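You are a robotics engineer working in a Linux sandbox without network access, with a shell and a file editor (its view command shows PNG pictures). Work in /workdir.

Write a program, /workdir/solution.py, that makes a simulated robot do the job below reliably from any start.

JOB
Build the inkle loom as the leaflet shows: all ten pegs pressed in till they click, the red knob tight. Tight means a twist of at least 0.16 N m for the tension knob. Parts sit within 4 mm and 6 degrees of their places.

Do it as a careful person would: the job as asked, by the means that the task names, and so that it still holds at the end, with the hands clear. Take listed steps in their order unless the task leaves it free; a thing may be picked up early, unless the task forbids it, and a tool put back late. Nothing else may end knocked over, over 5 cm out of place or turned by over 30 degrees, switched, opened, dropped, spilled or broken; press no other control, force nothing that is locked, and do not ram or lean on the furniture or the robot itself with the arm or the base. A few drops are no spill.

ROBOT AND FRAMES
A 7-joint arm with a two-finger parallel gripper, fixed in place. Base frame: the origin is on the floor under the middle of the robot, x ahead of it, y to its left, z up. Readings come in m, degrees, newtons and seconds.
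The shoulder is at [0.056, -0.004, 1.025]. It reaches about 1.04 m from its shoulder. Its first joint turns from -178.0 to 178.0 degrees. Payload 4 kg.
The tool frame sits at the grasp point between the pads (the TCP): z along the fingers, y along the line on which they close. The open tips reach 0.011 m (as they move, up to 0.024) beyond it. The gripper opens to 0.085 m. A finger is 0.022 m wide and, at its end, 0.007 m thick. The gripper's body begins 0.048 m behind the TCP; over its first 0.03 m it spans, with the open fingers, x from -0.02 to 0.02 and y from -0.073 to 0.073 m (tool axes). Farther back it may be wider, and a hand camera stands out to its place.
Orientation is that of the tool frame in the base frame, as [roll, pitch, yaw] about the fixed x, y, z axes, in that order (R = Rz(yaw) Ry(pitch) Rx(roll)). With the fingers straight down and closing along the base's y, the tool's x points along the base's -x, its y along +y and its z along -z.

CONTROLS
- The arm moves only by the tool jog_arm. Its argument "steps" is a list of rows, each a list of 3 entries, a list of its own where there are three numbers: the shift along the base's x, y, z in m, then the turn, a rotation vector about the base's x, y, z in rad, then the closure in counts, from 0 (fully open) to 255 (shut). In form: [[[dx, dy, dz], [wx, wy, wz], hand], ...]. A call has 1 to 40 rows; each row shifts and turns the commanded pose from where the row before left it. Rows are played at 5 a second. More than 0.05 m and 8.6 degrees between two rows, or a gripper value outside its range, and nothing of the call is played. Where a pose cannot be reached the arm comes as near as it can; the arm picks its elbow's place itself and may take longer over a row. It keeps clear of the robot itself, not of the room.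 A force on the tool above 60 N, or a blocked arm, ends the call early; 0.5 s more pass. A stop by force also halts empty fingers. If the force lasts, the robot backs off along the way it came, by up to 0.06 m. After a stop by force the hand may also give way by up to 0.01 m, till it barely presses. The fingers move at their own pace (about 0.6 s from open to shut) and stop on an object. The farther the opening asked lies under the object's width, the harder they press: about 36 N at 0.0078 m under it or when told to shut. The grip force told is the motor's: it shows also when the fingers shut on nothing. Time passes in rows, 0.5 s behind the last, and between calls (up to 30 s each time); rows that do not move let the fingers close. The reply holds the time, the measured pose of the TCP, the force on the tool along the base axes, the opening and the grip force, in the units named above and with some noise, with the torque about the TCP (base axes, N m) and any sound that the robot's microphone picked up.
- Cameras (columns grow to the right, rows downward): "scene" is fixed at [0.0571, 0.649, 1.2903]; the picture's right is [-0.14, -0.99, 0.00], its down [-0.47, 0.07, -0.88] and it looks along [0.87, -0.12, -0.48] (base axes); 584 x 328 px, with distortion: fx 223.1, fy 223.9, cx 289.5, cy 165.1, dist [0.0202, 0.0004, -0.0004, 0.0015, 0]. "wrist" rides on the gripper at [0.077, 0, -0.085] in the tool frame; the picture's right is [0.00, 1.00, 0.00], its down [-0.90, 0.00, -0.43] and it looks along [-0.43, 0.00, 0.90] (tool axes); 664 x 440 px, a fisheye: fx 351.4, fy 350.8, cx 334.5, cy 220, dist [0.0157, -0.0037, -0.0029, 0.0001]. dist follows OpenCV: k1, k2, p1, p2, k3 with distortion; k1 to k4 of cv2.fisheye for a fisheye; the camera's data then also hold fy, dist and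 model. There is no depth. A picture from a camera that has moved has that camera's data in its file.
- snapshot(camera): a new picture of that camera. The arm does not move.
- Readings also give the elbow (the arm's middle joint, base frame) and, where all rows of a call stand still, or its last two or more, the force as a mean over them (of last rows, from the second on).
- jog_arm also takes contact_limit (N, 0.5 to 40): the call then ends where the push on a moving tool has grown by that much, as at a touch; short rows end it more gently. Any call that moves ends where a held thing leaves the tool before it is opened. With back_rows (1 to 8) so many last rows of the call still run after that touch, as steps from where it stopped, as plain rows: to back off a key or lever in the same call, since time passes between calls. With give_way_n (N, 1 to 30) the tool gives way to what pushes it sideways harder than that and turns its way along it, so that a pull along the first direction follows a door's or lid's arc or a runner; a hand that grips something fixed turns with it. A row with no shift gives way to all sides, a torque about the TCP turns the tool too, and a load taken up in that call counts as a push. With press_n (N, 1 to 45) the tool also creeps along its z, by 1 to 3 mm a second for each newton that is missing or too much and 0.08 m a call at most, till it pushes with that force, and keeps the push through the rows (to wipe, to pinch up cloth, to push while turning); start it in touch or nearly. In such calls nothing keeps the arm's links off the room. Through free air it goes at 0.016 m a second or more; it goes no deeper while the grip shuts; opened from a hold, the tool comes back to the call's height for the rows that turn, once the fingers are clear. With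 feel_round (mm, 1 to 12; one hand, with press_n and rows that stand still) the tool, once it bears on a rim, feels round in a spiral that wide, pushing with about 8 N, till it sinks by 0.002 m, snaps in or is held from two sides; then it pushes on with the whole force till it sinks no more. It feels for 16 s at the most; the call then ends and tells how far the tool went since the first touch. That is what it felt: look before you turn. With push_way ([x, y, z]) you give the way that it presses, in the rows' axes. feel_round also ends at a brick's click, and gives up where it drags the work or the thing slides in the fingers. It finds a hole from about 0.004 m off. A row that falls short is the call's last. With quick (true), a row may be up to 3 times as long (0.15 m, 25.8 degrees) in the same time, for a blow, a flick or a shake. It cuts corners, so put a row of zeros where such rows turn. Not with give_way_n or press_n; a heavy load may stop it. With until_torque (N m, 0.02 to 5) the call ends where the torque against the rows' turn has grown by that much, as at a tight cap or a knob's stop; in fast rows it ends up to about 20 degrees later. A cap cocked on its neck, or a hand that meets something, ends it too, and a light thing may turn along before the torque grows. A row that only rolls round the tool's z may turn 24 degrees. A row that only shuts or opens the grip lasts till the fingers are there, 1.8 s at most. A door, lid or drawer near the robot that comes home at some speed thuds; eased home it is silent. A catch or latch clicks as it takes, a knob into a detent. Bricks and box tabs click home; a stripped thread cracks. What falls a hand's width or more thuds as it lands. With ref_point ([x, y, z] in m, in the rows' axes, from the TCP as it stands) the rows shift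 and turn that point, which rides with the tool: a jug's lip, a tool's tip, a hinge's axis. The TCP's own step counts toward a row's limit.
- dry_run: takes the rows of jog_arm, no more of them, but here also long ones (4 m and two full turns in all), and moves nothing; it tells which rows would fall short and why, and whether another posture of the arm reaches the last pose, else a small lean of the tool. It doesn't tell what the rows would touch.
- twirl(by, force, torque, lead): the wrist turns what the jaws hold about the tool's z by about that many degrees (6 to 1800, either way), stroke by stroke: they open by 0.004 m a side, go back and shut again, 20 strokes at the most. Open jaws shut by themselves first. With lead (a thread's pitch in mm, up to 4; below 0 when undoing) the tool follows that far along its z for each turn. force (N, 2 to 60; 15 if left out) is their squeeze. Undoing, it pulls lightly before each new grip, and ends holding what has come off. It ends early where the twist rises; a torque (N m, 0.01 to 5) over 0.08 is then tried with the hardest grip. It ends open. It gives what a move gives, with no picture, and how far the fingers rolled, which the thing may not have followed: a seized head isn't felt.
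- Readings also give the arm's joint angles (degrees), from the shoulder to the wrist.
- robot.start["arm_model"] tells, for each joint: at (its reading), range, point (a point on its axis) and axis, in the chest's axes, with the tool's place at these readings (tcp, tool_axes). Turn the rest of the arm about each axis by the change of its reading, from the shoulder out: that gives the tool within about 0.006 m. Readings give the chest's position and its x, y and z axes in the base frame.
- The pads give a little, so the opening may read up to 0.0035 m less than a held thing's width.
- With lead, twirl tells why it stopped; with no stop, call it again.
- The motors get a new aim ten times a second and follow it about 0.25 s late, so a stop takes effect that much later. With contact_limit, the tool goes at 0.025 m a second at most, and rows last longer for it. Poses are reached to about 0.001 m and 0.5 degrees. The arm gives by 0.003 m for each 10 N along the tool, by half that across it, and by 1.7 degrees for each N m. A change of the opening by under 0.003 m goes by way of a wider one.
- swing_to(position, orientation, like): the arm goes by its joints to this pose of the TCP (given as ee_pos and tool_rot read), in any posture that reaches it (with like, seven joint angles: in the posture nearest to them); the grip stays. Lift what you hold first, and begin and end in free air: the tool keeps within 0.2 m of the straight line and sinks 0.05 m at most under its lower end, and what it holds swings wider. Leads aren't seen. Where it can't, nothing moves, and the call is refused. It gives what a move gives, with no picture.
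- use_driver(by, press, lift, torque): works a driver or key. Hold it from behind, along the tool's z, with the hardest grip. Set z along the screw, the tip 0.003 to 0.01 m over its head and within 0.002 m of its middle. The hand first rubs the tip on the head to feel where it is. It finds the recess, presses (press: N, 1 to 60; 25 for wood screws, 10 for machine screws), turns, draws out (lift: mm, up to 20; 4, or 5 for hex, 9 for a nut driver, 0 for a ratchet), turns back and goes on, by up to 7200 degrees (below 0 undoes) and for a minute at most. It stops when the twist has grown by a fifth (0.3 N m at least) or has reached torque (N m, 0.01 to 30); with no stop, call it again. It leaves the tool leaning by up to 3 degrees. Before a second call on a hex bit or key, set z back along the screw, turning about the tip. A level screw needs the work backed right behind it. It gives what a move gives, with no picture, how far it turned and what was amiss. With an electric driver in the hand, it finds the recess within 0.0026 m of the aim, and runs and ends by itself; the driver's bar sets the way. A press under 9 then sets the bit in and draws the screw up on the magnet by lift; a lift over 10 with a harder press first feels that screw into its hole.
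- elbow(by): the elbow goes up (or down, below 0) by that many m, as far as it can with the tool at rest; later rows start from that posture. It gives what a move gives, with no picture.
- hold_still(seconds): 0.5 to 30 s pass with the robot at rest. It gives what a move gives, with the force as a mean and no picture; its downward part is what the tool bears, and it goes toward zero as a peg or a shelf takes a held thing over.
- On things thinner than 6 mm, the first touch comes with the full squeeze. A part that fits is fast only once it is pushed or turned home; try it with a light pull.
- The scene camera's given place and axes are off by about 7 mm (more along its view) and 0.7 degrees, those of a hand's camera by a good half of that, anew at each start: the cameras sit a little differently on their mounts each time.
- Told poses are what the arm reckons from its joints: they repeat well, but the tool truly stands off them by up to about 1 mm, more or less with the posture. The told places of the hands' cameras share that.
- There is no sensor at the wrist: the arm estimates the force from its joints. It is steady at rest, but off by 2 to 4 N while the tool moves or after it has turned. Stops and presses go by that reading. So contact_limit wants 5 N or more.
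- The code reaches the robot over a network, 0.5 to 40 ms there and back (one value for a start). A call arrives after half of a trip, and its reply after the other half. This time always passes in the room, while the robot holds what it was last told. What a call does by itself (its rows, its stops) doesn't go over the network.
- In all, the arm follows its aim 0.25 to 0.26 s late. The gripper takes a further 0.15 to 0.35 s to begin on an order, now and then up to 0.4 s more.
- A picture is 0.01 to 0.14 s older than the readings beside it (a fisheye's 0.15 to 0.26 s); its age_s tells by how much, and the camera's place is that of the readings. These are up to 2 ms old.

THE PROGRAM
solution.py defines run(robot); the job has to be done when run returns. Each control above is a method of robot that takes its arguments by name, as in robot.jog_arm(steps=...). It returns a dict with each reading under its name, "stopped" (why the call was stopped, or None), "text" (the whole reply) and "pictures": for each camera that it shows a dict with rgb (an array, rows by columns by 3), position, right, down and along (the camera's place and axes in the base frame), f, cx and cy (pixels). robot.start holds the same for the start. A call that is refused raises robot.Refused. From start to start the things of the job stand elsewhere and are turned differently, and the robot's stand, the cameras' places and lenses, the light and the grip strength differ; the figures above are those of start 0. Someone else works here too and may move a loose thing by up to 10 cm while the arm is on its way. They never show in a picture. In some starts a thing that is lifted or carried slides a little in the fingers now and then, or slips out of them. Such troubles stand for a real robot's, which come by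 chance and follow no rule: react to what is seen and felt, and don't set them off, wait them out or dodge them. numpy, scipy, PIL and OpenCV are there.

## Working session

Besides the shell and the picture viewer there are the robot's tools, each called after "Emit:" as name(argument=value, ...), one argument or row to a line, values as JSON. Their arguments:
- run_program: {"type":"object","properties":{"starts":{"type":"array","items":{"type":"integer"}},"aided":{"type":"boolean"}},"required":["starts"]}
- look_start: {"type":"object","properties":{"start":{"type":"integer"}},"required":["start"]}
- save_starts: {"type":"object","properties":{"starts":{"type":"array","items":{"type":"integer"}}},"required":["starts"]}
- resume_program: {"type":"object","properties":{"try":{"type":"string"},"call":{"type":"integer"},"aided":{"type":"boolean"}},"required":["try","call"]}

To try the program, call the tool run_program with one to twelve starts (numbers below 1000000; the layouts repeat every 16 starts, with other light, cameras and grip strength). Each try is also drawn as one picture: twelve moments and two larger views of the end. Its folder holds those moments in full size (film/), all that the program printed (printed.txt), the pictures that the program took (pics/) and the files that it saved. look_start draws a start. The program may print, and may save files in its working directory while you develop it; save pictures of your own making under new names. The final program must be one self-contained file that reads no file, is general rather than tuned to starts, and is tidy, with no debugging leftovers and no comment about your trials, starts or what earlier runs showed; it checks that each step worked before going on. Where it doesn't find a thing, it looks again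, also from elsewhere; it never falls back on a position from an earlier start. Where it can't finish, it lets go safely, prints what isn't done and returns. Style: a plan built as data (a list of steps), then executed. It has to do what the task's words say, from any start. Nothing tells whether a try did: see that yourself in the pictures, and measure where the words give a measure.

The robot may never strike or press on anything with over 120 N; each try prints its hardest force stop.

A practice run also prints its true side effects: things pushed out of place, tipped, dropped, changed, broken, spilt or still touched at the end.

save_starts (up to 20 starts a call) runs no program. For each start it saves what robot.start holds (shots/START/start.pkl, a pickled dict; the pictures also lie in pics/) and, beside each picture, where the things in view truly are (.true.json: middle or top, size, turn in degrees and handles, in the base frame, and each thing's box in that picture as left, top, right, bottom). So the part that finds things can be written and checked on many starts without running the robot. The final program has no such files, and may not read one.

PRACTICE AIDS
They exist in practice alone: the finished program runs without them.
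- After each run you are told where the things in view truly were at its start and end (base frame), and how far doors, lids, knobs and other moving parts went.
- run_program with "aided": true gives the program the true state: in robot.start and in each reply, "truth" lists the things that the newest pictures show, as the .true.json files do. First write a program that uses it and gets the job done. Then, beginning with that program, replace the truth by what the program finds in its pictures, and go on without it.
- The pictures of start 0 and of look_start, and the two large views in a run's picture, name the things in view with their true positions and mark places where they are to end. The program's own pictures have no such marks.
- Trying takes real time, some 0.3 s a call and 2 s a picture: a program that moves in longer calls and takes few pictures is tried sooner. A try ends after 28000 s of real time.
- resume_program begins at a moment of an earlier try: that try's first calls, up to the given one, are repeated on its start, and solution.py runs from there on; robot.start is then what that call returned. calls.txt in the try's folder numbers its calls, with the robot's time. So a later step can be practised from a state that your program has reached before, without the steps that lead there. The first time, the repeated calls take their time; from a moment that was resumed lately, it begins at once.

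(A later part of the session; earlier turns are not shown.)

```bash
cd /workdir; cat src/p4_arm.py src/p5_scout.py
```

```text
# ---------------------------------------------------------------- the arm and the room it moves in

class Trouble(Exception):
    """Something went otherwise than planned; the step may be tried again."""


class Arm:
    """The robot's controls, in terms of poses: aim is the one commanded and pose the one measured.

    The fingers go to self.opening during every move.
    """

    def __init__(self, robot):
        self.robot, self.kinematics, self.camera = robot, Kinematics(robot.start), Camera()
        self.opening, self.heard = FULLY_OPEN, ""
        self.read(robot.start)
        self.aim = self.pose
        self.first_picture = Picture(robot.start["pictures"]["wrist"], self.pose, self.width, self.camera)
        self.mount = inv(self.pose) @ self.first_picture.told

    def read(self, reply):
        self.pose = pose(reply["ee_pos"])
        self.pose[:3, :3] = Rotation.from_euler("xyz", reply["tool_rot"], degrees=True).as_matrix()
        self.joints, self.width = np.array(reply["joint angles"]), reply["grip_width"]
        self.force, self.torque = np.array(reply.get("mean force", reply["force"])), np.array(reply["ft_torque"])
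        self.stopped = reply["stopped"]
        self.heard += str(reply.get("heard", ""))

    def play(self, path=(), still=0, **options):
        """Takes the tool through poses, a row for each, and rests for still rows; tells whether nothing stopped it."""
        closure, path = int(255 * (1 - self.opening / FULLY_OPEN)), [self.aim, *path]
        path += path[-1:] * still
        rows = [[(B[:3, 3] - A[:3, 3]).tolist(), np.radians(turn_between(A, B)).round(7).tolist(), closure]
                for A, B in zip(path, path[1:])]
        for first in range(0, len(rows), 40):
            self.read(self.robot.jog_arm(steps=rows[first:first + 40], **options))
            self.aim = self.pose if self.stopped or "press_n" in options else path[min(first + 40, len(rows))]
            if self.stopped:
                return False
        return True

    def run(self, path):
        if not self.play(between(self.aim, path[0]) + path[1:]):
            raise Trouble(f"a move was cut short ({self.stopped})")
        if norm(self.pose[:3, 3] - path[-1][:3, 3]) > 0.012 or norm(turn_between(self.pose, path[-1])) > 4:
            raise Trouble("the arm did not get where it was sent")

    def go(self, *poses):
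        self.run(through(self.aim, *poses))

    def feel(self, T, limit=9):
        """Moves slowly to a pose; tells whether it got there without touching anything."""
        return self.play(between(self.aim, T, 0.004), contact_limit=limit)

    def grip(self, opening):
        self.opening = opening
        self.play(still=1)

    def swing(self, T, joints):
        """Goes to a pose by the joints; tells whether the robot found a way."""
        angles = Rotation.from_matrix(T[:3, :3]).as_euler("xyz", degrees=True).tolist()
        try:
            self.read(self.robot.swing_to(position=T[:3, 3].tolist(), orientation=angles, like=joints.tolist()))
        except self.robot.Refused:
            return False
        self.aim = self.pose if self.stopped else T
        return True

    def trim(self):
        """Takes out the drift between the aim and the pose that the arm has come to rest at, a third at a time."""
        place, off = self.aim[:3, 3], self.pose[:3, 3] - self.aim[:3, 3]
        self.aim = shifted(turned(self.aim, place, turn_between(self.aim, self.pose) / 3), off / 3)

    def picture(self):
        self.play(still=1)
        self.trim()
        return Picture(self.robot.snapshot(camera="wrist")["pictures"]["wrist"], self.pose, self.width, self.camera)

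    def outward(self, place):
        """The level direction from the shoulder to a place."""
        return unit((place - self.kinematics.shoulder) * (1, 1, 0))


def kind_of(name):
    return "peg" if name.startswith("peg") else name


def shape_of(name):
    return SHAPES[kind_of(name)]


@dataclass
class Room:
    """Where things are: loose parts in the robot's frame, fitted parts in the base's, and what stands round them."""
    base: np.ndarray = None
    mat: np.ndarray = None
    loose: dict = field(default_factory=dict)
    fitted: dict = field(default_factory=dict)
    fixtures: dict = field(default_factory=dict)

    def lay_out(self, mat):
        """Notes the mat, the table under it and the space behind it, where the leaflet stands."""
        half = np.array(MAT_SIZE) / 2
        self.mat = mat
        self.fixtures = {
            "mat": (Shape(1).box(-half * (1, 1, 2), half * (1, 1, 0)), mat),
            "table": (Shape(1).box((-2, -0.4, -1), (2, 1, -MAT_SIZE[2])), mat),
            "leaflet": (Shape(1).box((-0.45, 0, 0), (0.45, 1, 0.27)), mat @ pose(Y * (half[1] + 0.02), X * -12))}

    def note_cradles(self):
        """A peg or washer that lies raised above the mat has its rack or plinth under it."""
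        for name, T in self.loose.items():
            place = carry(inv(self.mat), T[:3, 3])
            if kind_of(name) == "peg" and place[2] > 0.0095:
                self.fixtures[f"rack of {name}"] = RACK, frame(T[:3, 3], Z, np.cross(T[:3, 1], Z))
            if name == "washer" and place[2] > 0.005:
                self.fixtures["plinth"] = PLINTH, self.mat @ pose(place)

    def things(self, *but):
        places = {**self.loose, **{name: self.base @ T for name, T in self.fitted.items()}, "base": self.base}
        return [(shape_of(name), T) for name, T in places.items() if name not in but and T is not None]

    def gap(self, path, points, *but):
        """How far points that ride along a path keep from everything, up to 0.03."""
        cloud, least = np.concatenate([carry(T, points) for T in path]), 0.03
        for shape, T in self.things(*but) + [thing for name, thing in self.fixtures.items() if name not in but]:
            for low, high in shape.boxes:
                top = T[2, 3] + np.maximum(T[2, :3] * low, T[2, :3] * high).sum()
                near = carry(inv(T), cloud[cloud[:, 2] < top + least])
                least = np.maximum(low - near, near - high).max(-1).min(initial=least)
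        return least


NO_LOAD = np.zeros((0, 3))


class Pilot:
    """Takes the hand from place to place without touching anything; load is what it holds, as points of the tool."""

    def __init__(self, arm, room):
        self.arm, self.room, self.kinematics = arm, room, arm.kinematics
        self.load = NO_LOAD

    def routes(self, A, B, points, *but):
        """Clear paths from A to B for points that ride with the tool, the shortest first."""
        needed = min(0.02, self.room.gap([A, B], points, *but) - 0.001)
        paths = []
        for laps in (0, 1, -1):
            paths.append(between(A, B, laps=laps))
            for rise, pull in itertools.product((0.01, 0.06, 0.12, 0.2), (0, 0.1)):
                height = max(A[2, 3], B[2, 3]) + rise
                first, last = (shifted(T, Z * (height - T[2, 3]) - pull * self.arm.outward(T[:3, 3])) for T in (A, B))
                paths.append(between(A, first) + between(first, last, laps=laps) + between(last, B))
        for path in sorted(paths, key=len):
            if self.kinematics.ease(path[len(path) // 2]) > -20 and self.room.gap(path, points, *but) > needed:
                yield path

    def try_route(self, goal, ahead, points, wanted):
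        """Follows the first route that leaves the joints the wanted margin, if there is one."""
        now = self.kinematics.margin(self.arm.joints)
        for path in itertools.islice(self.routes(self.arm.aim, goal, points), 12):
            margins = self.kinematics.follow(self.arm.joints, path + ahead)[:, 0]
            if margins.min() > min(4, wanted, now - 1) and margins[len(path) - 1:].min() > wanted:
                self.arm.run(path)
                return True
        return False

    def travel(self, goal, ahead=()):
        """Goes to a pose, in a posture from which the poses ahead can be reached."""
        points, ahead = np.vstack([hand_points(max(self.arm.width, self.arm.opening)), self.load]), list(ahead)
        best = self.kinematics.follow(self.kinematics.postures(goal), [goal] + ahead).min(0).max()
        if self.try_route(goal, ahead, points, 0 if len(self.load) else np.clip(best - 3, 0, 10)):
            return
        self.change_posture(goal, ahead, points)
        if not self.try_route(goal, ahead, points, np.clip(best - 5, 0, 8)) and not self.try_route(goal, ahead, points, -2):
            raise Trouble("there is no way to go on from here")

    def parked(self, T):
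        """The pose moved to above everything, at an easy distance from the shoulder."""
        place = self.kinematics.shoulder + self.arm.outward(T[:3, 3]) * (0.42 + 0.15 * sin(tilt_of(T)))
        place[2] = T[2, 3] if self.room.mat is None else self.room.mat[2, 3] + 0.33
        return shifted(T, place - T[:3, 3])

    def change_posture(self, goal, ahead, points):
        """Parks the hand and swings into the posture that best suits what is to come."""
        if not self.try_route(self.parked(self.arm.pose), [], points, -2):
            self.arm.go(shifted(self.arm.pose, Z * 0.08))
        there = self.parked(goal)
        postures = self.kinematics.postures(there)
        margins = self.kinematics.follow(postures, [there] + between(there, goal) + ahead).min(0)
        merits = (np.minimum(margins, 20) - np.abs(postures - self.arm.joints).max(-1) / 30
                  - np.abs(self.kinematics.SWIVELS) / 15)
        for joints in postures[np.argsort(-merits)]:
            if self.arm.swing(there, joints):
                return

    def viewpoints(self, at, distance, aside, ahead, roll):
        """Poses of the tool from which the camera sees a point much as asked, the closest to that first."""
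        out = self.arm.outward(at)
        left, points = np.cross(Z, out), np.vstack([hand_points(FULLY_OPEN), self.load])
        choices = itertools.product((1, 1.3, 1.7), (0, 10, -10, 20, -20, 30, 40, 50, 60), (0, 30, -30, 60, -60))
        for farther, lean, twist in sorted(choices, key=lambda c: 80 * c[0] + abs(c[1]) + abs(c[2]) / 4):
            sight = unit(out * np.tan(np.radians(min(ahead + lean, 65))) + left * np.tan(np.radians(aside)) - Z)
            right = out * sin(roll + twist) - left * cos(roll + twist)
            T = frame(at - sight * distance * farther, sight, right) @ inv(self.arm.mount)
            if self.kinematics.ease(T) > 14 and self.room.gap([T], points) > 0.02:
                yield T

    def look(self, at, distance=0.22, aside=0, ahead=0, roll=0):
        """A picture of a point from above, the line of sight leaning aside and ahead by about so much."""
        arm = self.arm
        choices = list(itertools.islice(self.viewpoints(at, distance, aside, ahead, roll), 8))
        if not choices:
            raise Trouble("the camera cannot be brought to look there")
        direct = (T for T in choices if self.kinematics.follow(arm.joints, between(arm.aim, T)).min() > 10)
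        if not len(self.load):
            arm.opening = FULLY_OPEN
        self.travel(next(direct, choices[0]))
        return arm.picture()


# ---------------------------------------------------------------- finding things

BENCH_HEIGHTS = np.arange(0.64, 0.90, 0.03)
REST_HEIGHT = {"tall post": POST_FACE, "medium post": POST_FACE, "short post": POST_FACE,
               "block": 0.011, "washer": 0.001, "knob": 0.008, "peg": 0.007}
PEG_COUNT = sum(len(peg_holes(name)) for name in POST_LENGTH)


def middle_of(name):
    corners = np.concatenate(shape_of(name).boxes)
    return (corners.min(0) + corners.max(0)) / 2


def guesses(kind, T):
    """The poses that a part may have when it looks like T from above."""
    turns = [0 * Z]
    if kind == "knob":
        turns += [np.array([cos(way), sin(way), 0]) * tilt for way in range(0, 360, 45) for tilt in (45, 90)]
    if kind == "peg":
        turns += [X * 25, X * -25]
    if kind == "block" or kind in POST_LENGTH:
        turns += [Y * 20, Y * -20, X * 20, X * -20]
    return [T @ turned(np.eye(4), middle_of(kind), turn) for turn in turns]


def look_alikes(kind, T):
    """The poses in which a part has much the same outline as at T."""
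    turns = {"peg": [Z], "washer": [], "knob": []}.get(kind, [X, Y, Z])
    return [T @ turned(np.eye(4), middle_of(kind) * (kind != "block"), axis * 180) for axis in turns]


def levelled(name, T):
    """The pose laid flat, if it is as flat as the camera can tell."""
    if tilt_of(T) > (2 if name in POST_LENGTH else 5):
        return T
    return frame(carry(T, middle_of(name)), Z, T[:3, 0]) @ pose(-middle_of(name))


class Scout:
    """Keeps the room up to date with the wrist camera."""

    def __init__(self, pilot):
        self.pilot, self.arm, self.room = pilot, pilot.arm, pilot.room
        self.views, self.surveys = [], 0

    def green_middle(self, picture):
        """The middle of the green that a picture shows on the bench, or None."""
        xs = np.arange(-1.1, 1.1, 0.01)
        ground = np.stack(np.broadcast_arrays(xs[None], xs[:, None], BENCH_HEIGHTS.mean()), -1)
        pixels = picture.project(ground)
        green = greenish(resample(picture.rgb, pixels)) & (resample(picture.free, pixels) > 0.9)
        count, labels, sizes, _ = cv2.connectedComponentsWithStats(green.astype(np.uint8))
        if count < 2 or sizes[1:, 4].max() < 150:
            return None
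        return ground[labels == 1 + sizes[1:, 4].argmax()].mean(0)

    def glimpse_base(self):
        """Looks down from high up, wherever green shows and then round the robot, till the base is in view."""
        ahead = self.arm.outward(self.arm.pose[:3, 3]) * 0.65 + Z * BENCH_HEIGHTS.mean()
        picture = self.arm.first_picture
        for turn in (0, 0, 40, -40, 80, -80, 130, -130):
            at = self.green_middle(picture)
            if at is None or turn:
                at = carry(pose(turn=Z * turn), ahead)
            picture = self.pilot.look(at, 0.47, ahead=15)
            spots = [spot("base", [picture], np.r_[at[:2], z], 0.45, count=1)[0] for z in BENCH_HEIGHTS]
            score, T = max(spots, key=lambda s: s[0])
            found = fit(SHAPES["base"], T, [picture], (0.02, 0.02, 0.03, 0.01, 0.01, 4), (14, 8, 4, 2, 1))
            if score > 0.6 and found.support > 0.5:
                return found.pose
        raise Trouble("the base is nowhere to be seen")

    def find_base(self):
        """Finds the base and, from pictures all round it, how the camera sits."""
        self.room.base = self.glimpse_base()
        self.room.lay_out(self.room.base @ pose((0, -0.05, -BASE_HEIGHT)))
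        at = self.room.base[:3, 3]
        pictures = [self.pilot.look(at, *view) for view in (
            (0.34, 0, 0, 0), (0.22, -20, 0, 90), (0.22, 0, 25, 0), (0.22, 20, 0, -90), (0.22, 0, -8, 0))]
        found = fit(SHAPES["base"], self.room.base, pictures, (0.02, 0.02, 0.02, 0.01, 0.01, 3),
                    (20, 14, 8, 4, 2, 1, 1), calibrate=True)
        if found.support < 0.6:
            self.arm.camera.correction = np.eye(4)
            raise Trouble("the base does not show clearly")
        self.room.base = found.pose
        self.room.lay_out(fit(SHAPES["mat"], found.pose @ pose((0, -0.05, -BASE_HEIGHT)), pictures,
                              (0.02, 0.02, 1e-5, 0.01, 0.01, 2), (14, 8, 4, 2)).pose)

    def check_base(self, picture, *others):
        """Follows the base if it has slid, or has been moved within the picture."""
        room, level = self.room, self.room.mat[2, 3] + BASE_HEIGHT

        def refit(start):
            start = frame(np.r_[start[:2, 3], level], Z, start[:3, 0] * np.sign(start[:3, 0] @ room.base[:3, 0]))
            hiding = replace(room, base=start).things("base") + list(others)
            return fit(SHAPES["base"], start, [picture], (0.004, 0.004, 0.0007, 0.15, 0.15, 2), (10, 4, 2, 1), hiding)

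        found = refit(room.base)
        if found.support < 0.75:
            starts = [room.base @ pose((x, y, 0), Z * turn)
                      for x in (-0.005, 0.005) for y in (0, 0.007, 0.014) for turn in (-6, -2, 2, 6)]
            starts += [T for _, T in spot("base", [picture], np.r_[room.base[:2, 3], level], 0.35, count=1)]
            found = max([found, *map(refit, starts)], key=lambda f: f.support * np.sqrt(f.count))
        if found.support < 0.55:
            raise Trouble("the base is not where it was")
        room.base = found.pose

    def recognise(self, kind, pictures, around, span, others, count=1):
        """The poses of up to count parts of a kind that lie round about a point, on the mat or on the base."""
        level, middle, found = self.room.mat[2, 3] + REST_HEIGHT[kind], middle_of(kind), []

        def best_of(starts):
            return max((fit(SHAPES[kind], T, pictures, (0.01, 0.01, 0.01, 8, 8, 6), (12, 6, 3, 1), others, pose(middle))
                        for T in starts), key=Fit.merit)

        above_base = [(shape, T) for shape, T in others if shape is not SHAPES["base"]]
        spots = [T for rise, hiding in ((0, others), (BASE_HEIGHT, above_base))
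                 for score, T in spot(kind, pictures, np.r_[around[:2], level + rise], span, hiding, count + 2)
                 if score > 0.3]
        for rough in sorted((best_of(guesses(kind, T)) for T in spots), key=Fit.merit, reverse=True):
            if len(found) < count and all(norm(carry(T, middle) - carry(rough.pose, middle)) > 0.02 for T in found):
                best = best_of([rough.pose] + look_alikes(kind, rough.pose))
                if best.support > 0.55 and best.count > 20:
                    found.append(levelled(kind, best.pose))
        return found

    def survey(self):
        """Looks over the whole mat, each time from somewhere else, and notes the loose parts."""
        room, sway = self.room, (0, 1, -1, 2, -2)[self.surveys % 5]
        pictures = [self.pilot.look(carry(room.mat, (x + 0.03 * sway, -0.05, 0)), 0.34, 8 * sway)
                    for x in (0.34, 0.17, 0, -0.18, -0.36)]
        room.loose, self.views = {}, []
        for kind in REST_HEIGHT:
            count = (PEG_COUNT if kind == "peg" else 1) - sum(kind_of(name) == kind for name in room.fitted)
            found = self.recognise(kind, pictures, room.mat[:3, 3], 0.58, room.things(), count) if count else []
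            room.loose.update({f"peg {i}" if kind == "peg" else kind: T for i, T in enumerate(found)})
        if not self.surveys:
            room.note_cradles()
        self.surveys += 1

    def locate(self, name):
        """Finds just where a loose part lies, from two sides; looks over the whole mat if it has gone."""
        room = self.room
        for again in range(4):
            if again:
                self.survey()
            if name in room.loose:
                at = carry(room.loose[name], middle_of(name))
                distance, stance = 0.25 if name in POST_LENGTH else 0.21, (25, 180) if kind_of(name) == "peg" else ()
                self.views = [self.pilot.look(at, distance, aside, *stance) for aside in (-17, 17)]
                places = self.recognise(kind_of(name), self.views, at, 0.2, room.things(name)) + [room.loose[name]]
                best = max((fit(shape_of(name), T, self.views, (0.005, 0.005, 0.005, 5, 5, 5), (8, 4, 2, 1),
                                room.things(name), pose(middle_of(name))) for T in places), key=Fit.merit)
                if best.support > 0.55:
                    room.loose[name] = levelled(name, best.pose)
                    return
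        raise Trouble(f"the {kind_of(name)} is nowhere to be seen")

    def confirm(self, name):
        """Checks from above that a located part is still there, and refines its pose."""
        shape, T, others, picture = shape_of(name), self.room.loose[name], self.room.things(name), self.arm.picture()
        slack, about = (0.002, 0.002, 0.002, 2, 2, 2), pose(middle_of(name))
        T = levelled(name, fit(shape, T, self.views + [picture], slack, (4, 2, 1), others, about).pose)
        now = fit(shape, T, [picture], (0.001, 0.001, 0.0002, 0.1, 0.1, 1), (4, 2, 1), others, about)
        if now.support < 0.5:
            self.views = []
            raise Trouble(f"the {kind_of(name)} has moved")
        self.room.loose[name] = now.pose

    def check_hold(self, name, hold, picture):
        """Measures how the held part sits between the fingers, and notes that in the hold."""
        pads = hold.tool @ pose(Z * 0.016)
        found = fit(shape_of(name), picture.tool @ inv(hold.tool), [picture], (0.003, 0.0002, 0.002, 0.3, 3, 0.3),
                    (10, 4, 2, 1), about=pads)
        if found.support < 0.45:
            raise Trouble(f"the {kind_of(name)} has shifted in the fingers")
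        hold.tool = inv(found.pose) @ picture.tool

    def find_hole(self, hole, held):
        """Looks along the held peg at a hole; tells how far along the base it is from its place."""
        start = self.room.base @ hole @ pose(turn=X * 90)
        slack = (0.003, 0.0001, 0.003, 0.1, 0.1, 0.1)
        found = fit(SHAPES["hole"], start, [self.arm.picture()], slack, (12, 6, 3, 1), [held])
        if found.support < 0.45 or found.count < 12:
            raise Trouble("the hole is not where it should be")
        return carry(inv(start), found.pose[:3, 3])[0]

    def check_seat(self, name, seat):
        """Checks that a part that has been let go sits where it belongs on the base; in doubt, from elsewhere too."""
        room, shape = self.room, shape_of(name)
        for aside in (0, 20, -20):
            at = carry(room.base @ seat, middle_of(name))
            picture = self.pilot.look(at, 0.28, aside, 25) if aside else self.arm.picture()
            self.check_base(picture, (shape, room.base @ seat))
            found = fit(shape, room.base @ seat, [picture], (0.002, 0.002, 0.002, 2, 2, 2), (6, 3, 1), room.things(name))
            off = inv(room.base @ seat) @ found.pose
            if found.support > 0.68 and norm(off[:3, 3]) < 0.003 and norm(turn_between(np.eye(4), off)) < 5:
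                room.loose.pop(name, None)
                room.fitted[name] = seat
                return
            if found.support > 0.68 and name not in room.fitted:
                room.loose[name] = found.pose
        raise Trouble(f"the {kind_of(name)} does not sit in its place")
```

```bash
cd /workdir; cat src/p6_plan.py src/p7_job.py
```

```text
# ---------------------------------------------------------------- choosing how to carry a part

HOVER = 0.07


@dataclass(eq=False)
class Hold:
    """A way to grip a part: the tool's pose in the part's frame, the width gripped and the opening to come with."""
    tool: np.ndarray
    width: float
    opening: float
    cost: float


@dataclass(eq=False)
class Goal:
    """Where a part is to go, the shift from there to where it comes from, and poses it passes while being worked."""
    pose: np.ndarray
    lead: np.ndarray
    work: list = field(default_factory=list)
    cost: float = 0


def cost_of(choice):
    return choice.cost


def make_hold(point, heading, tilt, floor, width, play, cost):
    """A hold about a point of a level part; the fingers lean by tilt towards the heading and reach down to floor."""
    ahead = np.array([cos(heading), sin(heading), 0])
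    z = ahead * sin(tilt) - Z * cos(tilt)
    depth = (-floor - 0.011 * abs(sin(tilt))) / cos(tilt) - fingertip(width)
    return Hold(frame(np.r_[point, 0] + z * depth, z, ahead), width, min(FULLY_OPEN, width + play), cost)


def holds_of(kind):
    """The holds with which a part can be moved; the cheaper, the surer."""
    if kind == "block":
        return [make_hold((0 if lengthwise else -0.004, 0), 90 * lengthwise + way, tilt, -0.0065,
                          0.066 if lengthwise else 0.034, 0.022, abs(tilt) + 10 * lengthwise + 5 * (tilt < 0))
                for lengthwise in (0, 1) for way in (0, 180) for tilt in (0, 12, -12, 24, -24)]
    if kind == "washer":
        return [make_hold((0, 0), heading, tilt, floor - 0.011 * sin(tilt), 0.028, 0.018, 2 * tilt + cost)
                for heading in range(0, 360, 10) for tilt in (0, 8, 16) for floor, cost in ((-0.003, 0), (0, 60))]
    if kind == "knob":
        return [make_hold((0, 0), heading, tilt, floor, 0.031, 0.020, 2 * abs(tilt) + cost + 50 * (tilt < 0))
                for heading in range(0, 360, 15) for tilt in (0, 10, 20, 35, -35)
                for floor, cost in ((-0.0065, 0), (-0.003, 60))]
    if kind == "peg":
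        return [make_hold((0, -0.039), heading, tilt, floor, 0.014, 0.012, extra + cost)
                for heading, tilt, extra in ((270, -15, 0), (270, -7, 20), (270, -25, 30), (270, 15, 200), (90, -15, 200))
                for floor, cost in ((-0.0095, 0), (-0.0055, 60))]
    length = POST_LENGTH[kind]
    return [make_hold((0, y), heading, tilt, floor, 0.040, 0.020, abs(tilt) / 2 + 300 * abs(y - length / 2) + cost)
            for y in np.linspace(0.025, length - 0.025, 5) for heading in (90, 270)
            for tilt in (0, 15, -15, 30, 45) for floor, cost in ((-0.006, 0), (-0.0025, 20))]


def fitting_holds(kind):
    """The holds with which a part can be put in its place."""
    if kind in POST_LENGTH:
        y = min(POST_LENGTH[kind] - 0.022, 0.11)
        from_above = [Hold(frame(Y * (POST_LENGTH[kind] - 0.033 + fingertip(0.040)), -Y, Z * way), 0.040, 0.060, 100)
                      for way in (1, -1)]
        return from_above + [make_hold((0, y), 270, tilt, floor, 0.040, 0.020, abs(tilt - 45) + cost)
                             for tilt in (45, 37, 52) for floor, cost in ((-0.006, 0), (-0.0025, 20))]
    return [hold for hold in holds_of(kind) if hold.cost < 200 and (kind != "knob" or tilt_of(hold.tool) > 155)]


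def overturned(holds):
    """The same holds on a post that lies on its face."""
    return [replace(hold, tool=pose(turn=Y * 180) @ hold.tool) for hold in holds]


class Planner:
    def __init__(self, pilot):
        self.pilot, self.arm, self.room, self.kinematics = pilot, pilot.arm, pilot.room, pilot.kinematics

    def fits_in(self, name, T, hold):
        """Whether the hand can come to a hold on a part at T, and leave it."""
        tool = T @ hold.tool
        way = [backed(tool, distance) for distance in (0, 0.015, 0.035, HOVER)]
        return (min(map(self.kinematics.ease, (tool, way[-1], shifted(tool, Z * 0.06)))) > 7
                and self.room.gap(way, hand_points(hold.opening), name) > 0.0005
                and self.room.gap(way[:1], hand_points(hold.width), name) > 0.0005)

    def load(self, name, tool):
        return carry(inv(tool), shape_of(name).points())

    def work_path(self, goal, tool):
        return through(*(T @ tool for T in [shifted(goal.pose, goal.lead), goal.pose] + goal.work))

    def choose(self, name, T, holds, goals):
        """The best hold and goal for a part at T, with the tool's path from above the part on; or None."""
        holds = [hold for hold in holds if self.fits_in(name, T, hold)]

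        def cost(pair):
            hold, goal = pair
            turns = norm(turn_between(self.arm.pose, T @ hold.tool)) + norm(turn_between(T, goal.pose))
            return hold.cost + goal.cost + turns / 15

        tries = dict.fromkeys(holds, 0)
        for hold, goal in sorted(itertools.product(holds, goals), key=cost):
            tools = [place @ hold.tool for place in [shifted(goal.pose, goal.lead)] + goal.work]
            if tries[hold] > 2 or min(map(self.kinematics.ease, tools)) < 7 or not self.fits_in(name, goal.pose, hold):
                continue
            grasp = T @ hold.tool
            hover, lifted = backed(grasp, HOVER), shifted(grasp, Z * 0.06)
            points = np.vstack([hand_points(hold.width), self.load(name, hold.tool)])
            for route in itertools.islice(self.pilot.routes(lifted, tools[0], points, name), 5):
                path = through(hover, grasp, lifted) + route + self.work_path(goal, hold.tool)
                if self.kinematics.follow(self.kinematics.postures(hover), path).min(0).max() > 6:
                    return hold, goal, path
            tries[hold] += 1
            if sum(tries.values()) > 30:
                break
        return None

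    def free_places(self, name, hold):
        """Goals on the mat where a part can be laid down and then be taken with a hold."""
        room, tool, middle = self.room, hold.tool, middle_of(name)
        points = shape_of(name).points() * (1, 1, 0)
        borne = middle + (points - middle) * (0.6 if name in POST_LENGTH else 1.5)

        def cost(T):
            facing = angle_between(T[:3, :3] @ tool[:3, 2], self.arm.outward(T[:3, 3]))
            distance = norm(carry(T, middle) - room.base[:3, 3])
            return max(0, 30 - self.kinematics.ease(T @ tool)) + facing / 3 + 30 * distance

        def on_mat(T):
            return (np.abs(carry(inv(room.mat) @ T, borne)[:, :2]) < np.array(MAT_SIZE[:2]) / 2).all()

        def free(goal):
            return room.gap([goal.pose], points, name, "mat", "table") > 0.012 and self.fits_in(name, goal.pose, hold)

        goals, level = [], max(REST_HEIGHT[kind_of(name)], 0.0008 - carry(tool, hand_points(hold.width))[:, 2].min())
        for yaw in range(0, 360, 30):
            places = [room.mat @ pose((x, y, level), Z * yaw) @ pose(-middle)
                      for x in np.arange(-0.16, 0.4, 0.04) for y in np.arange(-0.13, 0.1, 0.04)]
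            ranked = sorted((Goal(T, Z * 0.05, cost=cost(T)) for T in filter(on_mat, places)), key=cost_of)
            goals += itertools.islice(filter(free, ranked), 4)
        return goals

    def turning_hold(self, T):
        """The hold on the knob at T that lets the hand turn farthest about the stud, and how far either way."""
        out = T[:3, :3].T @ self.arm.outward(T[:3, 3])
        best = None, 0
        for tilt in (0, 10, 20, 30):
            hold = make_hold((0, 0), np.degrees(np.arctan2(out[1], out[0])), tilt, -0.0065, 0.031, 0.020, 0)
            angles, joints = np.arange(0, 161, 8), self.kinematics.postures(T @ hold.tool)[0]
            good = np.full(len(angles), self.fits_in("knob", T, hold))
            for way in (1, -1):
                path = [T @ pose(turn=Z * way * angle) @ hold.tool for angle in angles]
                good &= self.kinematics.follow(joints, path)[:, 0] > 10
                good &= [self.kinematics.ease(P) > 10 and self.room.gap([P], WRIST_POINTS) > 0.01 for P in path]
            sweep = angles[np.logical_and.accumulate(good)].max(initial=0)
            best = max(best, (hold, sweep), key=lambda pair: pair[1])
        if best[1] < 16:
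            raise Trouble("the hand has no room to turn the knob")
        return best


# ---------------------------------------------------------------- the work

SEATS = {"block": pose((*STUD[:2], 0.011)), "washer": pose((*STUD[:2], 0.023)), "knob": pose((*STUD[:2], 0.032)),
         **{name: pose((x, MORTISE_Y, -MORTISE_DEPTH), X * 90) for name, x in MORTISE_X.items()}}
THREAD_PITCH = 0.00125
SEATING_TURN = 2270
STAND_OFF = 0.034
POST_LEAN = 2
WIGGLE = 0.0009
TWIST = 15


class Builder:
    def __init__(self, robot):
        self.arm, self.room = Arm(robot), Room()
        self.pilot = Pilot(self.arm, self.room)
        self.scout, self.planner = Scout(self.pilot), Planner(self.pilot)
        self.held = self.hold = None
        self.wound = self.setbacks = 0

    def pick(self, name, hold, path):
        arm, room = self.arm, self.room
        arm.opening = hold.opening
        self.pilot.travel(backed(room.loose[name] @ hold.tool, HOVER), path)
        self.scout.confirm(name)
        grasp = room.loose[name] @ hold.tool
        arm.go(backed(grasp, 0.022))
        arm.feel(grasp)
        short = carry(inv(grasp), arm.pose[:3, 3])
        if norm(short) < 0.003:
            arm.grip(0)
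        if abs(arm.width - hold.width) > 0.003:
            self.release(hold)
            self.scout.views = []
            raise Trouble(f"the fingers did not get round the {kind_of(name)}")
        del room.loose[name]
        self.held, self.hold = name, replace(hold, tool=hold.tool @ pose(short * (1, 0, 1)))
        self.pilot.load = self.planner.load(name, self.hold.tool)
        arm.go(shifted(grasp, Z * 0.06))

    def in_hand(self):
        return shape_of(self.held), self.arm.pose @ inv(self.hold.tool)

    def take_aim(self):
        """Sees how the held part sits in the fingers and where the base is, both in one picture."""
        picture = self.arm.picture()
        self.scout.check_hold(self.held, self.hold, picture)
        self.scout.check_base(picture, self.in_hand())

    def release(self, hold):
        """Opens the fingers and draws them away."""
        self.arm.grip(hold.opening)
        self.held, self.pilot.load = None, NO_LOAD
        self.arm.go(backed(self.arm.aim, HOVER))

    def bring(self, goal):
        """Carries the held part to where it comes to a goal from."""
        tool = self.hold.tool
        self.pilot.travel(shifted(goal.pose, goal.lead) @ tool, self.planner.work_path(goal, tool))

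    def lay_down(self, goal):
        name = self.held
        self.bring(goal)
        with suppress(Trouble):
            self.scout.check_hold(name, self.hold, self.arm.picture())
            self.arm.go(shifted(goal.pose, Z * 0.012) @ self.hold.tool)
        self.arm.feel(goal.pose @ self.hold.tool)
        self.room.loose[name] = self.in_hand()[1]
        self.release(self.hold)

    def drag(self, name):
        """Hooks the shut fingers behind a part that lies too far off, and pulls it nearer."""
        arm, T = self.arm, self.room.loose[name]
        points, hand = carry(T, shape_of(name).points()), hand_points(0)
        nearest = points[norm(points - arm.kinematics.shoulder, axis=-1).argmin()]
        out = arm.outward(nearest)
        end = points[np.abs((points - nearest) @ np.cross(Z, out)) < 0.04]
        behind = end[(end @ out).argmax()]
        tip = np.r_[(behind + out * 0.015)[:2], self.room.mat[2, 3] + 0.003]
        for tilt in (20, 30, 40, 50, 58):
            hook = backed(frame(tip + Z * 0.011 * sin(tilt), out * sin(tilt) - Z * cos(tilt), out), fingertip(0))
            path = through(shifted(hook, Z * 0.06), hook, shifted(hook, -out * 0.12), shifted(hook, Z * 0.06 - out * 0.11))
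            if min(map(arm.kinematics.ease, path)) > 8 and self.room.gap(path, hand, name) > 0.001:
                arm.opening = 0
                self.pilot.travel(shifted(hook, Z * 0.06), path)
                arm.feel(hook)
                arm.feel(shifted(arm.pose, Z * 0.001 - out * 0.12), 15)
                arm.go(shifted(arm.pose, Z * 0.06 + out * 0.01))
                return
        self.scout.survey()
        raise Trouble(f"the {kind_of(name)} lies where it cannot be taken")

    def fetch(self, name, goals):
        """Takes a part so that it suits one of the goals; lays it down afresh or pulls it nearer first if need be."""
        kind, planner = kind_of(name), self.planner
        holds, fitting = holds_of(kind), fitting_holds(kind)
        for _ in range(6):
            self.scout.locate(name)
            T = self.room.loose[name]
            fit_to_use = kind == "peg" or kind in POST_LENGTH or tilt_of(T) < 12
            choice = fit_to_use and planner.choose(name, T, fitting, goals)
            if choice:
                self.pick(name, choice[0], choice[2])
                return choice[1]
            if kind in POST_LENGTH and tilt_of(T) > 135:
                self.stand_backwards(name)
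            elif not self.lay_out_afresh(name, holds, [min(fitting, key=cost_of), min(holds, key=cost_of)]):
                self.drag(name)
        raise Trouble(f"the {kind} cannot be taken the right way round")

    def lay_out_afresh(self, name, holds, next_holds, over=np.eye(4)):
        """Moves a part to where it can be taken with one of the next holds; tells whether there was a way."""
        for hold in next_holds:
            goals = [replace(goal, pose=goal.pose @ over) for goal in self.planner.free_places(name, hold)]
            choice = self.planner.choose(name, self.room.loose[name], holds, goals)
            if choice:
                self.pick(name, choice[0], choice[2])
                self.lay_down(choice[1])
                return True
        return False

    def stand_backwards(self, name):
        """Stands a post that lies on its face in its mortise, back to front; from there it can be turned round."""
        over, fitting = pose(turn=Y * 180), fitting_holds(name)
        goal = Goal(self.room.base @ SEATS[name] @ over, Z * 0.045)
        choice = self.planner.choose(name, self.room.loose[name], overturned(fitting), [goal])
        if choice:
            self.pick(name, choice[0], choice[2])
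            self.lower(goal, MORTISE_DEPTH)
            self.room.loose[name] = self.in_hand()[1]
            self.release(self.hold)
        elif not self.lay_out_afresh(name, overturned(holds_of(name)), [min(fitting, key=cost_of)], over):
            self.drag(name)

    def lower(self, goal, entry):
        """Lines the held part up by sight and lowers it on to a goal; for the last entry metres it is guided."""
        arm, room = self.arm, self.room
        seat = inv(room.base) @ goal.pose
        for _ in range(3):
            self.bring(replace(goal, pose=room.base @ seat))
            self.take_aim()
            tool = room.base @ seat @ self.hold.tool
            arm.go(shifted(tool, Z * (entry + 0.006)))
            arm.feel(shifted(tool, Z * -0.002))
            if arm.pose[2, 3] > tool[2, 3] + 0.0025:
                arm.play(still=5, press_n=12, feel_round=3, push_way=[0, 0, -1])
            if arm.pose[2, 3] < tool[2, 3] + 0.0025:
                return
            arm.go(shifted(tool, goal.lead))
        raise Trouble(f"the {self.held} will not go down into its place")

    # ---- the steps of the plan

    def find_kit(self):
        self.scout.find_base()
        self.scout.survey()

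    def set_block(self):
        self.lower(self.fetch("block", [Goal(self.room.base @ SEATS["block"], Z * 0.050)]), STUD[2])
        self.release(self.hold)
        self.scout.check_seat("block", SEATS["block"])

    def set_washer(self):
        """The fingertips meet the block before the washer does; it slides the last bit down the stud by itself."""
        above = shifted(self.room.base @ SEATS["washer"], Z * 0.009)
        goal = self.fetch("washer", [Goal(above @ pose(turn=Z * spin), Z * 0.020) for spin in range(0, 360, 30)])
        tips = carry(self.hold.tool, hand_points(self.hold.width))[:, 2].min()
        drop = 0.010 + tips
        self.lower(Goal(shifted(goal.pose, Z * -drop), goal.lead), drop + 0.001)
        self.release(self.hold)
        self.scout.check_seat("washer", SEATS["washer"])

    def set_post(self, name):
        self.lower(self.fetch(name, [Goal(self.room.base @ SEATS[name], Z * 0.045)]), MORTISE_DEPTH)
        self.release(self.hold)
        self.scout.check_seat(name, SEATS[name])

    def start_knob(self):
        """Sets the knob on the stud and gives it a quarter turn, so that the thread takes."""
        self.wound = 0
        starts = [self.room.base @ self.knob_seat() @ pose(turn=Z * spin) for spin in range(0, 360, 30)]
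        self.lower(self.fetch("knob", [Goal(T, Z * 0.020, [T @ pose(turn=Z * -88)]) for T in starts]), 0)
        self.wind(88)
        self.arm.grip(self.hold.opening)
        self.wind(-44)
        self.release(self.hold)
        self.scout.check_seat("knob", self.knob_seat())

    def knob_seat(self):
        """Where the knob is on the base, to judge by how far it has been wound on."""
        return shifted(SEATS["knob"], Z * THREAD_PITCH * max(0, SEATING_TURN - self.wound) / 360)

    def wind(self, angle):
        """Turns the hand clockwise about the stud, down its thread if it grips; tells whether nothing stopped it."""
        arm, stud = self.arm, carry(self.room.base, STUD)
        gripping, quick, start = arm.opening == 0, abs(angle) > 60, arm.aim
        lead = THREAD_PITCH / 360 * (gripping and self.wound < SEATING_TURN)
        path = [shifted(turned(start, stud, Z * -a), Z * -a * lead)
                for a in np.linspace(0, angle, int(abs(angle) / (16.1 if quick else 8.1)) + 2)[1:]]
        free = arm.play(path, quick=quick, **({"until_torque": 0.8} if gripping else {}))
        if gripping:
            self.wound += (20 - turn_between(start, arm.pose)[2]) % 360 - 20
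        return free

    def tighten_knob(self):
        """Winds the knob down in long strokes, then in short ones till it no longer follows the hand.

        The fully squeezed pads slip on it, or take the whole base along, only at a twist well over the one asked.
        """
        arm, room, lobe = self.arm, self.room, 360 / KNOB_LOBES
        hold, sweep = self.planner.turning_hold(room.base @ self.knob_seat())
        arm.opening = hold.opening
        grasp = room.base @ self.knob_seat() @ hold.tool
        self.pilot.travel(backed(grasp, HOVER), between(backed(grasp, HOVER), grasp))
        self.scout.check_seat("knob", self.knob_seat())
        grasp = room.base @ self.knob_seat() @ hold.tool
        arm.go(backed(grasp, 0.022))
        arm.feel(grasp)
        stalls, spin, most = 0, None, max(self.wound, SEATING_TURN) + 540
        while self.wound < most:
            half = lobe / 4 if stalls else np.clip((SEATING_TURN - 30 - self.wound) / 2, lobe / 4, sweep)
            self.wind(turn_between(room.base @ hold.tool, arm.aim)[2] - half)
            before, picture = room.base, arm.picture()
            self.scout.check_base(picture)
            knob = fit(SHAPES["knob"], room.base @ self.knob_seat(), [picture], (0.002, 0.002, 0.0005, 0.1, 0.1, 0.1)).pose
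            spin, spin_before = knob_spin(picture, knob) + self.wound, spin
            if spin_before is not None:
                slip = abs((spin - spin_before + lobe / 2) % lobe - lobe / 2)
                stalls = stalls + 2 if turn_between(before, room.base)[2] < -4 else (stalls + 1) * (slip > lobe / 4)
                print("stroke", round(self.wound), "slip", round(slip, 1), "stalls", stalls, arm.torque.round(2))
            if stalls >= 2:
                break
            arm.go(room.base @ self.knob_seat() @ pose(turn=Z * half) @ hold.tool)
            arm.grip(0)
            if abs(arm.width - hold.width) > 0.003:
                break
            self.wind(lobe / 2 if stalls else 2 * half)
            arm.grip(hold.opening)
        self.release(hold)
        if stalls < 2:
            raise Trouble("the knob does not come tight")
        self.scout.check_seat("knob", SEATS["knob"])
        self.scout.check_seat("block", SEATS["block"])

    def press_peg(self, post, number):
        """The post is loose in its mortise and leans back as it is pushed, so the peg is pointed down to match."""
        arm, room, height = self.arm, self.room, peg_holes(post)[number - 1]
        hole = SEATS[post] @ pose((0, height, POST_FACE), X * -90)
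        place = room.base @ hole @ pose(turn=X * -POST_LEAN)
        goals = [Goal(T, room.base[:3, 1] * -0.045 + Z * 0.07, [T @ pose(turn=Y * way) for way in (15, -15)], abs(roll))
                 for roll in (0, 10, -10, 20, -20) for T in [place @ pose(turn=Y * roll)]]
        pegs = sorted((name for name in room.loose if kind_of(name) == "peg"),
                      key=lambda name: norm(room.loose[name][:3, 3] - place[:3, 3])) or ["peg 0"]
        goal = self.fetch(pegs[self.setbacks // 2 % len(pegs)], goals)
        seat = inv(room.base) @ goal.pose
        for rise in (0.0005, 0.0018, -0.0008):
            self.bring(replace(goal, pose=room.base @ seat))
            self.take_aim()
            arm.go(room.base @ shifted(seat, Y * -STAND_OFF) @ self.hold.tool)
            aside = self.scout.find_hole(hole, self.in_hand())
            if self.twist_in(shifted(seat, (aside, 0, rise)), height * sin(POST_LEAN)):
                self.release(self.hold)
                room.fitted[f"peg {number} of the {post}"] = hole
                return
        raise Trouble("the peg will not click in")

    def twist_in(self, seat, give):
        """Works the peg in till it clicks; the post may give way by so much before that.

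        A straight push would tip the base over. So the peg is twisted and wiggled while it creeps in, and towards
        the end the hand also bears down on it, which holds the base on the mat.
        """
        arm, base = self.arm, self.room.base

        def tool_at(depth, phase):
            wiggle = np.interp(depth, (-0.009, -0.006), (2 * WIGGLE, WIGGLE))
            peg = shifted(seat, (wiggle * cos(phase), give + depth, wiggle * sin(phase) - 0.6 * max(0, depth + 0.002)))
            return base @ peg @ pose(turn=Y * TWIST * (abs((phase + 270) % 360 - 180) / 90 - 1)) @ self.hold.tool

        outside = -1.5 * give - TENON - 0.002
        depths = np.r_[np.arange(outside, -0.0135, 0.002), -0.012, -0.0107, -0.0093, -0.0075, -0.005,
                       np.linspace(-0.003, 0.0055, 22), np.linspace(0.003, outside, 10)]
        arm.go(tool_at(outside, 0))
        arm.heard = ""
        for start, end in zip(depths, depths[1:]):
            arm.run(list(map(tool_at, np.linspace(start, end, 9)[1:], range(45, 361, 45))))
            arm.trim()
            print("twist", round(end * 1000, 1), (arm.force @ base[:3, :3]).round(1), arm.heard)
            if "snap" in arm.heard:
                return True
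        arm.go(tool_at(-STAND_OFF - give, 0))
        return False

    def stand_clear(self):
        self.pilot.look(self.room.base[:3, 3], 0.42)

    def recover(self):
        """After trouble: sees where the base is now, and lays down what the hand holds or looks for what it lost."""
        arm, room, name = self.arm, self.room, self.held
        self.setbacks += 1
        lost = name and abs(arm.width - self.hold.width) > 0.006
        if lost:
            self.release(self.hold)
        if self.scout.surveys:
            picture = self.pilot.look(room.base[:3, 3], 0.38)
            self.scout.check_base(picture, *[self.in_hand()] if self.held else [])
        if lost and name in SEATS:
            with suppress(Trouble):
                self.scout.check_seat(name, SEATS[name])
        if lost:
            self.scout.survey()
        if self.held:
            here, goals = self.in_hand()[1], self.planner.free_places(name, self.hold)
            if not goals:
                raise Trouble(f"there is no room to lay the {kind_of(name)} down")
            self.lay_down(min(goals, key=lambda goal: goal.cost + norm(turn_between(here, goal.pose)) / 5))


@dataclass
class Step:
    """One step of the plan; if it fits a part, it is done once that part sits in its place."""
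    words: str
    action: object
    arguments: tuple = ()
    part: str = None


PLAN = [
    Step("find the base and the parts", Builder.find_kit),
    Step("set the tension block over the stud", Builder.set_block, part="block"),
    Step("put the washer on the stud", Builder.set_washer, part="washer"),
    Step("start the knob on the stud", Builder.start_knob, part="knob"),
    Step("turn the knob tight", Builder.tighten_knob),
    *(Step(f"stand the {post} in its mortise", Builder.set_post, (post,), post)
      for post in ("short post", "medium post", "tall post")),
    *(Step(f"press peg {number} into the {post}", Builder.press_peg, (post, number))
      for post in ("short post", "tall post", "medium post") for number in range(1, len(peg_holes(post)) + 1)),
    Step("take the hand clear", Builder.stand_clear),
]
TRIES = 5


def attempt(builder, step, refusal):
    """Does a step, trying again after trouble; tells whether it is done."""
    builder.setbacks = 0
    for again in range(TRIES):
        try:
            if again:
                builder.recover()
            if step.part not in builder.room.fitted:
                step.action(builder, *step.arguments)
            return True
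        except (Trouble, refusal) as trouble:
            print(f"{step.words}: {trouble}")
    with suppress(Trouble, refusal):
        builder.recover()
    return False


def run(robot):
    builder = Builder(robot)
    left = list(itertools.dropwhile(lambda step: attempt(builder, step, robot.Refused), PLAN))
    print("Not done: " + "; ".join(step.words for step in left) if left else "The loom is built.")
```

```bash
cd /workdir; cat tmp/b.py; echo ------; cat dev/replay.py; echo ------; cat dev/build.py; echo -----; cat tmp/x_drop.py tmp/x_drop_peg.py; echo ----; cat tmp/dr.sh; cat dev/ed.py; ls; ls runs 2>/dev/null | tail -30
```

```text
exec(open('/workdir/dev/replay.py').read())
import types,time
np.set_printoptions(precision=0,suppress=True)
TN={'block':'tension block','washer':'brass washer','knob':'tension knob','peg':'warp peg'}; MID={'block':(0,-0.030,0),'peg':(0,-0.0295,0)}
for name in sys.argv[1:]:
    R=Run(name); last=None
    for e in R.trace:
        if e[0]=='recognise' and e[1]=='knob' and len(e[2])==5:
            _,kind,ids,around,span,others,count,mat,corr,found=e; R.cam.correction=corr.copy(); pics=[R.pic(i) for i in ids if R.files[i-1]]; print('missing',ids) if len(pics)<5 else 0
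            base=[T for k,T in others if k=='base'][0]; truth={t['name']:t for p in pics for t in p.truth}
            key=str([np.round(t['centre'],2) for k,t in sorted(truth.items()) if 'post' in k or 'block' in k])
            if key==last: continue
            first=last is None; last=key
            if first: continue
            sc=Scout.__new__(Scout); sc.room=Room(base=base,mat=mat)
            for k in POST_LENGTH:
                if k in truth and abs(truth[k]['tilt']-90)<3 and abs(carry(inv(base),truth[k]['centre'])[1]-0.02)<0.005: sc.room.fitted[k]=SEATS[k]
            for k in ('tall post','medium post','short post','block'):
                if k in sc.room.fitted: continue
                t0=time.time(); F=sc.recognise(k,pics,around,span,sc.room.things(),1); t=truth.get(TN.get(k,k))
                if F: sc.room.loose[k]=F[0]
                if t is None: continue
                err=norm(carry(F[0],MID.get(k,middle_of(k)))-t['centre'])*1000 if F else 999
                if err>5 or t['tilt']>7 or t['centre'][2]>0.77 or abs(tilt_of(F[0])-t['tilt'])>5: print(name,ids[0],k,'true',carry(inv(base),t['centre'])*1000,t['yaw'],t['tilt'],'| err %.0f'%err,F and 'tilt %.0f yaw %.0f'%(tilt_of(F[0]),np.degrees(np.arctan2(F[0][1,0],F[0][0,0]))),'%.1fs'%(time.time()-t0))
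------
"""exec me: replays fits of a dev run. R=Run('017_start13'); R.pic(id); R.refit(index); R.show(index)"""
import sys,glob,json,pickle,os
sys.path.insert(0,'/workdir/dev'); import geo
for f in sorted(glob.glob('/workdir/src/p*.py')): exec(compile(open(f).read(),f,'exec'))
np.set_printoptions(precision=2,suppress=True,linewidth=200)
U=np.array([1,-1,0])/2**.5; V=np.array([1,1,0])/2**.5
uvz=lambda x: np.array([x@U,x@V,x[2]])
def overlay(p,items,k=2,crop=None,reach=1,others=()):
    im=cv2.resize(p.rgb.clip(0,255).astype(np.uint8),None,fx=k,fy=k,interpolation=cv2.INTER_CUBIC)
    e=cv2.resize(p.free,None,fx=k,fy=k,interpolation=cv2.INTER_NEAREST); im[cv2.Canny((e*255).astype(np.uint8),50,100)>0]=(0,120,255)
    allp=[np.zeros((0,2))]
    for shape,T in items:
        pts,n,px,w=p.match(shape,T,reach,others); pr=p.project(carry(T,pts)); allp.append(pr)
        for a,b,ww in zip(pr,px,w):
            ok=np.linalg.norm(a-b)<1.2 and ww>0.1
            cv2.circle(im,tuple(np.round(((a+0.5)*k-0.5)*8).astype(int)),8,(0,255,255) if ok else (255,0,255),-1,cv2.LINE_AA,3)
    if crop:
        P=np.vstack(allp); c=(P.min(0)+P.max(0))/2*k if len(P) else np.array([332,220])*k
        im=cv2.getRectSubPix(im,crop,tuple(map(float,c)))
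    return im
class Run:
    def __init__(s,name):
        s.dir=sorted(glob.glob('/workdir/runs/'+name+'*'))[-1]; s.trace=pickle.load(open(s.dir+'/trace.pkl','rb')); s.cam=Camera(); s.cache={}
        s.meta={e[1]:e for e in s.trace if e[0]=='pic'}
        s.files=sorted(glob.glob(s.dir+'/pics/*_wrist.png'),key=lambda f:int(os.path.basename(f).split('_')[0]))
        P=np.array([json.load(open(f[:-3]+'json'))['position'] for f in s.files]); F=s.files; s.files={}
        M=carry(inv(s.meta[1][2]),P); M=M[norm(M-(0.077,0,-0.085),axis=1).argmin()]
        for i,e in sorted(s.meta.items()):
            d=norm(P-carry(e[2],M),axis=1); d2=d+1e-5*np.abs(np.arange(len(F))-i); s.files[i-1]=F[d2.argmin()] if d[d2.argmin()]<0.001 else None
    def pic(s,i):
        if i not in s.cache:
            e=s.meta[i]; s.cache[i]=Picture(geo.load_pic(s.files[i-1]),e[2],e[3],s.cam); s.cache[i].truth=e[4]
        return s.cache[i]
    def args(s,i):
        _,who,kind,start,ids,slack,reaches,others,about,cal,corr,res,sup=s.trace[i]; s.cam.correction=corr.copy()
        return dict(shape=SHAPES[kind],start=start,pictures=[s.pic(j) for j in ids],slack=slack,reaches=reaches,others=[(SHAPES[k],T) for k,T in others],about=about,calibrate=cal)
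    def refit(s,i,**kw): return fit(**{**s.args(i),**kw})
    def show(s,i,k=2,crop=(660,500),again=False,**kw):
        T=s.refit(i,**kw).pose if again else s.trace[i][-2]; a=s.args(i)
        return [overlay(p,[(a['shape'],T)],k,crop,1,a['others']) for p in a['pictures']]
------
"""build.py final | build.py dev [resume=state.pkl] [steps='lambda P,i: P[i:]'] [extra=file]"""
import sys,glob
src=''.join(open(f).read() for f in sorted(glob.glob('/workdir/src/p*.py')))
o=dict(a.split('=',1) for a in sys.argv[2:])
if sys.argv[1]=='dev':
    src+=open('/workdir/dev/harness.py').read()
    src+='RESUME = %r\nSTEPS = lambda P, i: %s\n'%(o.get('resume') and '/workdir/runs/'+o['resume'],o.get('steps','P[i:]'))
    if 'extra' in o: src+=open(o['extra']).read()
compile(src,'solution.py','exec'); open('/workdir/solution.py','w').write(src); print(len(src.split('\n')),'lines')
-----
import random
_rng=random.Random(); _armed={}
_bring=Builder.bring; _armrun=Arm.run
def bring(self,goal):
    key=D['step']
    if key not in _armed and goal.lead[2]!=0.05 or (key not in _armed and self.held=='block'):
        _rng.seed(str((key,SEED,self.room.mat[0,3].round(3)))); _armed[key]=_rng.random()<CHANCE(key)
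    try: _bring(self,goal)
    finally:
        if key in _armed: _armed[key]=False
def armrun(self,path):
    if not _armed.get(D.get('step')): return _armrun(self,path)
    k=_rng.randint(1,len(path)); full=between(self.aim,path[0])+path[1:]
    if k>2 and not self.play(full[:k-2]): raise Trouble("real stop")
    self.opening=min(0.085,self.width+0.008); self.play(full[max(k-2,0):k+1],still=2); self.opening=0; self.play(still=5)
    r=self.robot.snapshot(camera='scene'); b=D['builder']; c=self.pose[:3,3]
    print('DROP',b.held,'row',k,'of',len(path),'from',carry(inv(b.room.base),c)*1000,self.heard[-8:],[(carry(inv(b.room.base),t['centre'])*1000,round(t['yaw']+45),t['tilt']) for t in r['truth'] if t['name']==_TN.get(kind_of(b.held),b.held) and (kind_of(b.held)!='peg' or abs(t['yaw']+45)>2 or not any(abs(t['centre'][2]-z)<0.002 for z in (0.763,0.813,0.853,0.893,0.933,0.973)))])
    raise Trouble('forced drop')
Builder.bring=bring; Arm.run=armrun
_attempt2=attempt
def attempt(builder,step,refusal):
    ok=_attempt2(builder,step,refusal)
    if not ok: print('FAILED STEP',step.words)
    return ok or 'peg' in step.words or 'mortise' in step.words
SEED=1; CHANCE=lambda k: 1 if k<8 else 0.6
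import random
_rng=random.Random(); _armed={}
_bring=Builder.bring; _armrun=Arm.run
def bring(self,goal):
    key=D['step']
    if key not in _armed and goal.lead[2]!=0.05 or (key not in _armed and self.held=='block'):
        _rng.seed(str((key,SEED,self.room.mat[0,3].round(3)))); _armed[key]=_rng.random()<CHANCE(key)
    try: _bring(self,goal)
    finally:
        if key in _armed: _armed[key]=False
def armrun(self,path):
    if not _armed.get(D.get('step')): return _armrun(self,path)
    k=_rng.randint(1,len(path)); full=between(self.aim,path[0])+path[1:]
    if k>2: self.play(full[:k-2])
    self.opening=min(0.085,self.width+0.008); self.play(full[max(k-2,0):k+1],still=2); self.opening=0; self.play(still=5)
    r=self.robot.snapshot(camera='scene'); b=D['builder']; c=self.pose[:3,3]
    print('DROP',b.held,'row',k,'of',len(path),'from',carry(inv(b.room.base),c)*1000,self.heard[-8:],[(carry(inv(b.room.base),t['centre'])*1000,round(t['yaw']+45),t['tilt']) for t in r['truth'] if t['name']==_TN.get(kind_of(b.held),b.held) and (kind_of(b.held)!='peg' or abs(t['yaw']+45)>2 or not any(abs(t['centre'][2]-z)<0.002 for z in (0.763,0.813,0.853,0.893,0.933,0.973)))])
    raise Trouble('forced drop')
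Builder.bring=bring; Arm.run=armrun
_attempt2=attempt
def attempt(builder,step,refusal):
    ok=_attempt2(builder,step,refusal)
    if not ok: print('FAILED STEP',step.words)
    return ok or 'peg' in step.words or 'mortise' in step.words
SEED=1; CHANCE=lambda k: 1 if k<8 else 0.6
CHANCE=lambda k: k>=8
----
for d in runs/$1_*; do echo "== $d"; grep -E '^(DROP|FAILED|TROUBLE|Trace|[A-Za-z]*Error)' $d/log.txt | grep -v 'forced drop' | sed 's/array//g; s/  */ /g' | cut -c1-170; done
def sub(f,a,b,n=1):
    f='/workdir/'+f; s=open(f).read(); assert s.count(a)>=1,(f,a); open(f,'w').write(s.replace(a,b) if n==0 else s.replace(a,b,n))
def cut(f,a,b,new):
    f='/workdir/'+f; s=open(f).read(); i=s.index(a); j=s.index(b,i) if b else len(s); open(f,'w').write(s[:i]+new+s[j:])
dev
pics
runs
shots
solution.py
src
start0
tmp
020_start26
021_start13
022_start13
022_start16
022_start26
023_start10
023_start13
023_start26
024_start26
025_start26
026_start26
027_start29
027_start32
027_start42
028_start26
029_start26
030_start26
031_start48
031_start51
031_start56
031_start58
032_start51
033_start61
033_start66
033_start69
033_start71
034_start61
034_start66
034_start69
034_start71
```

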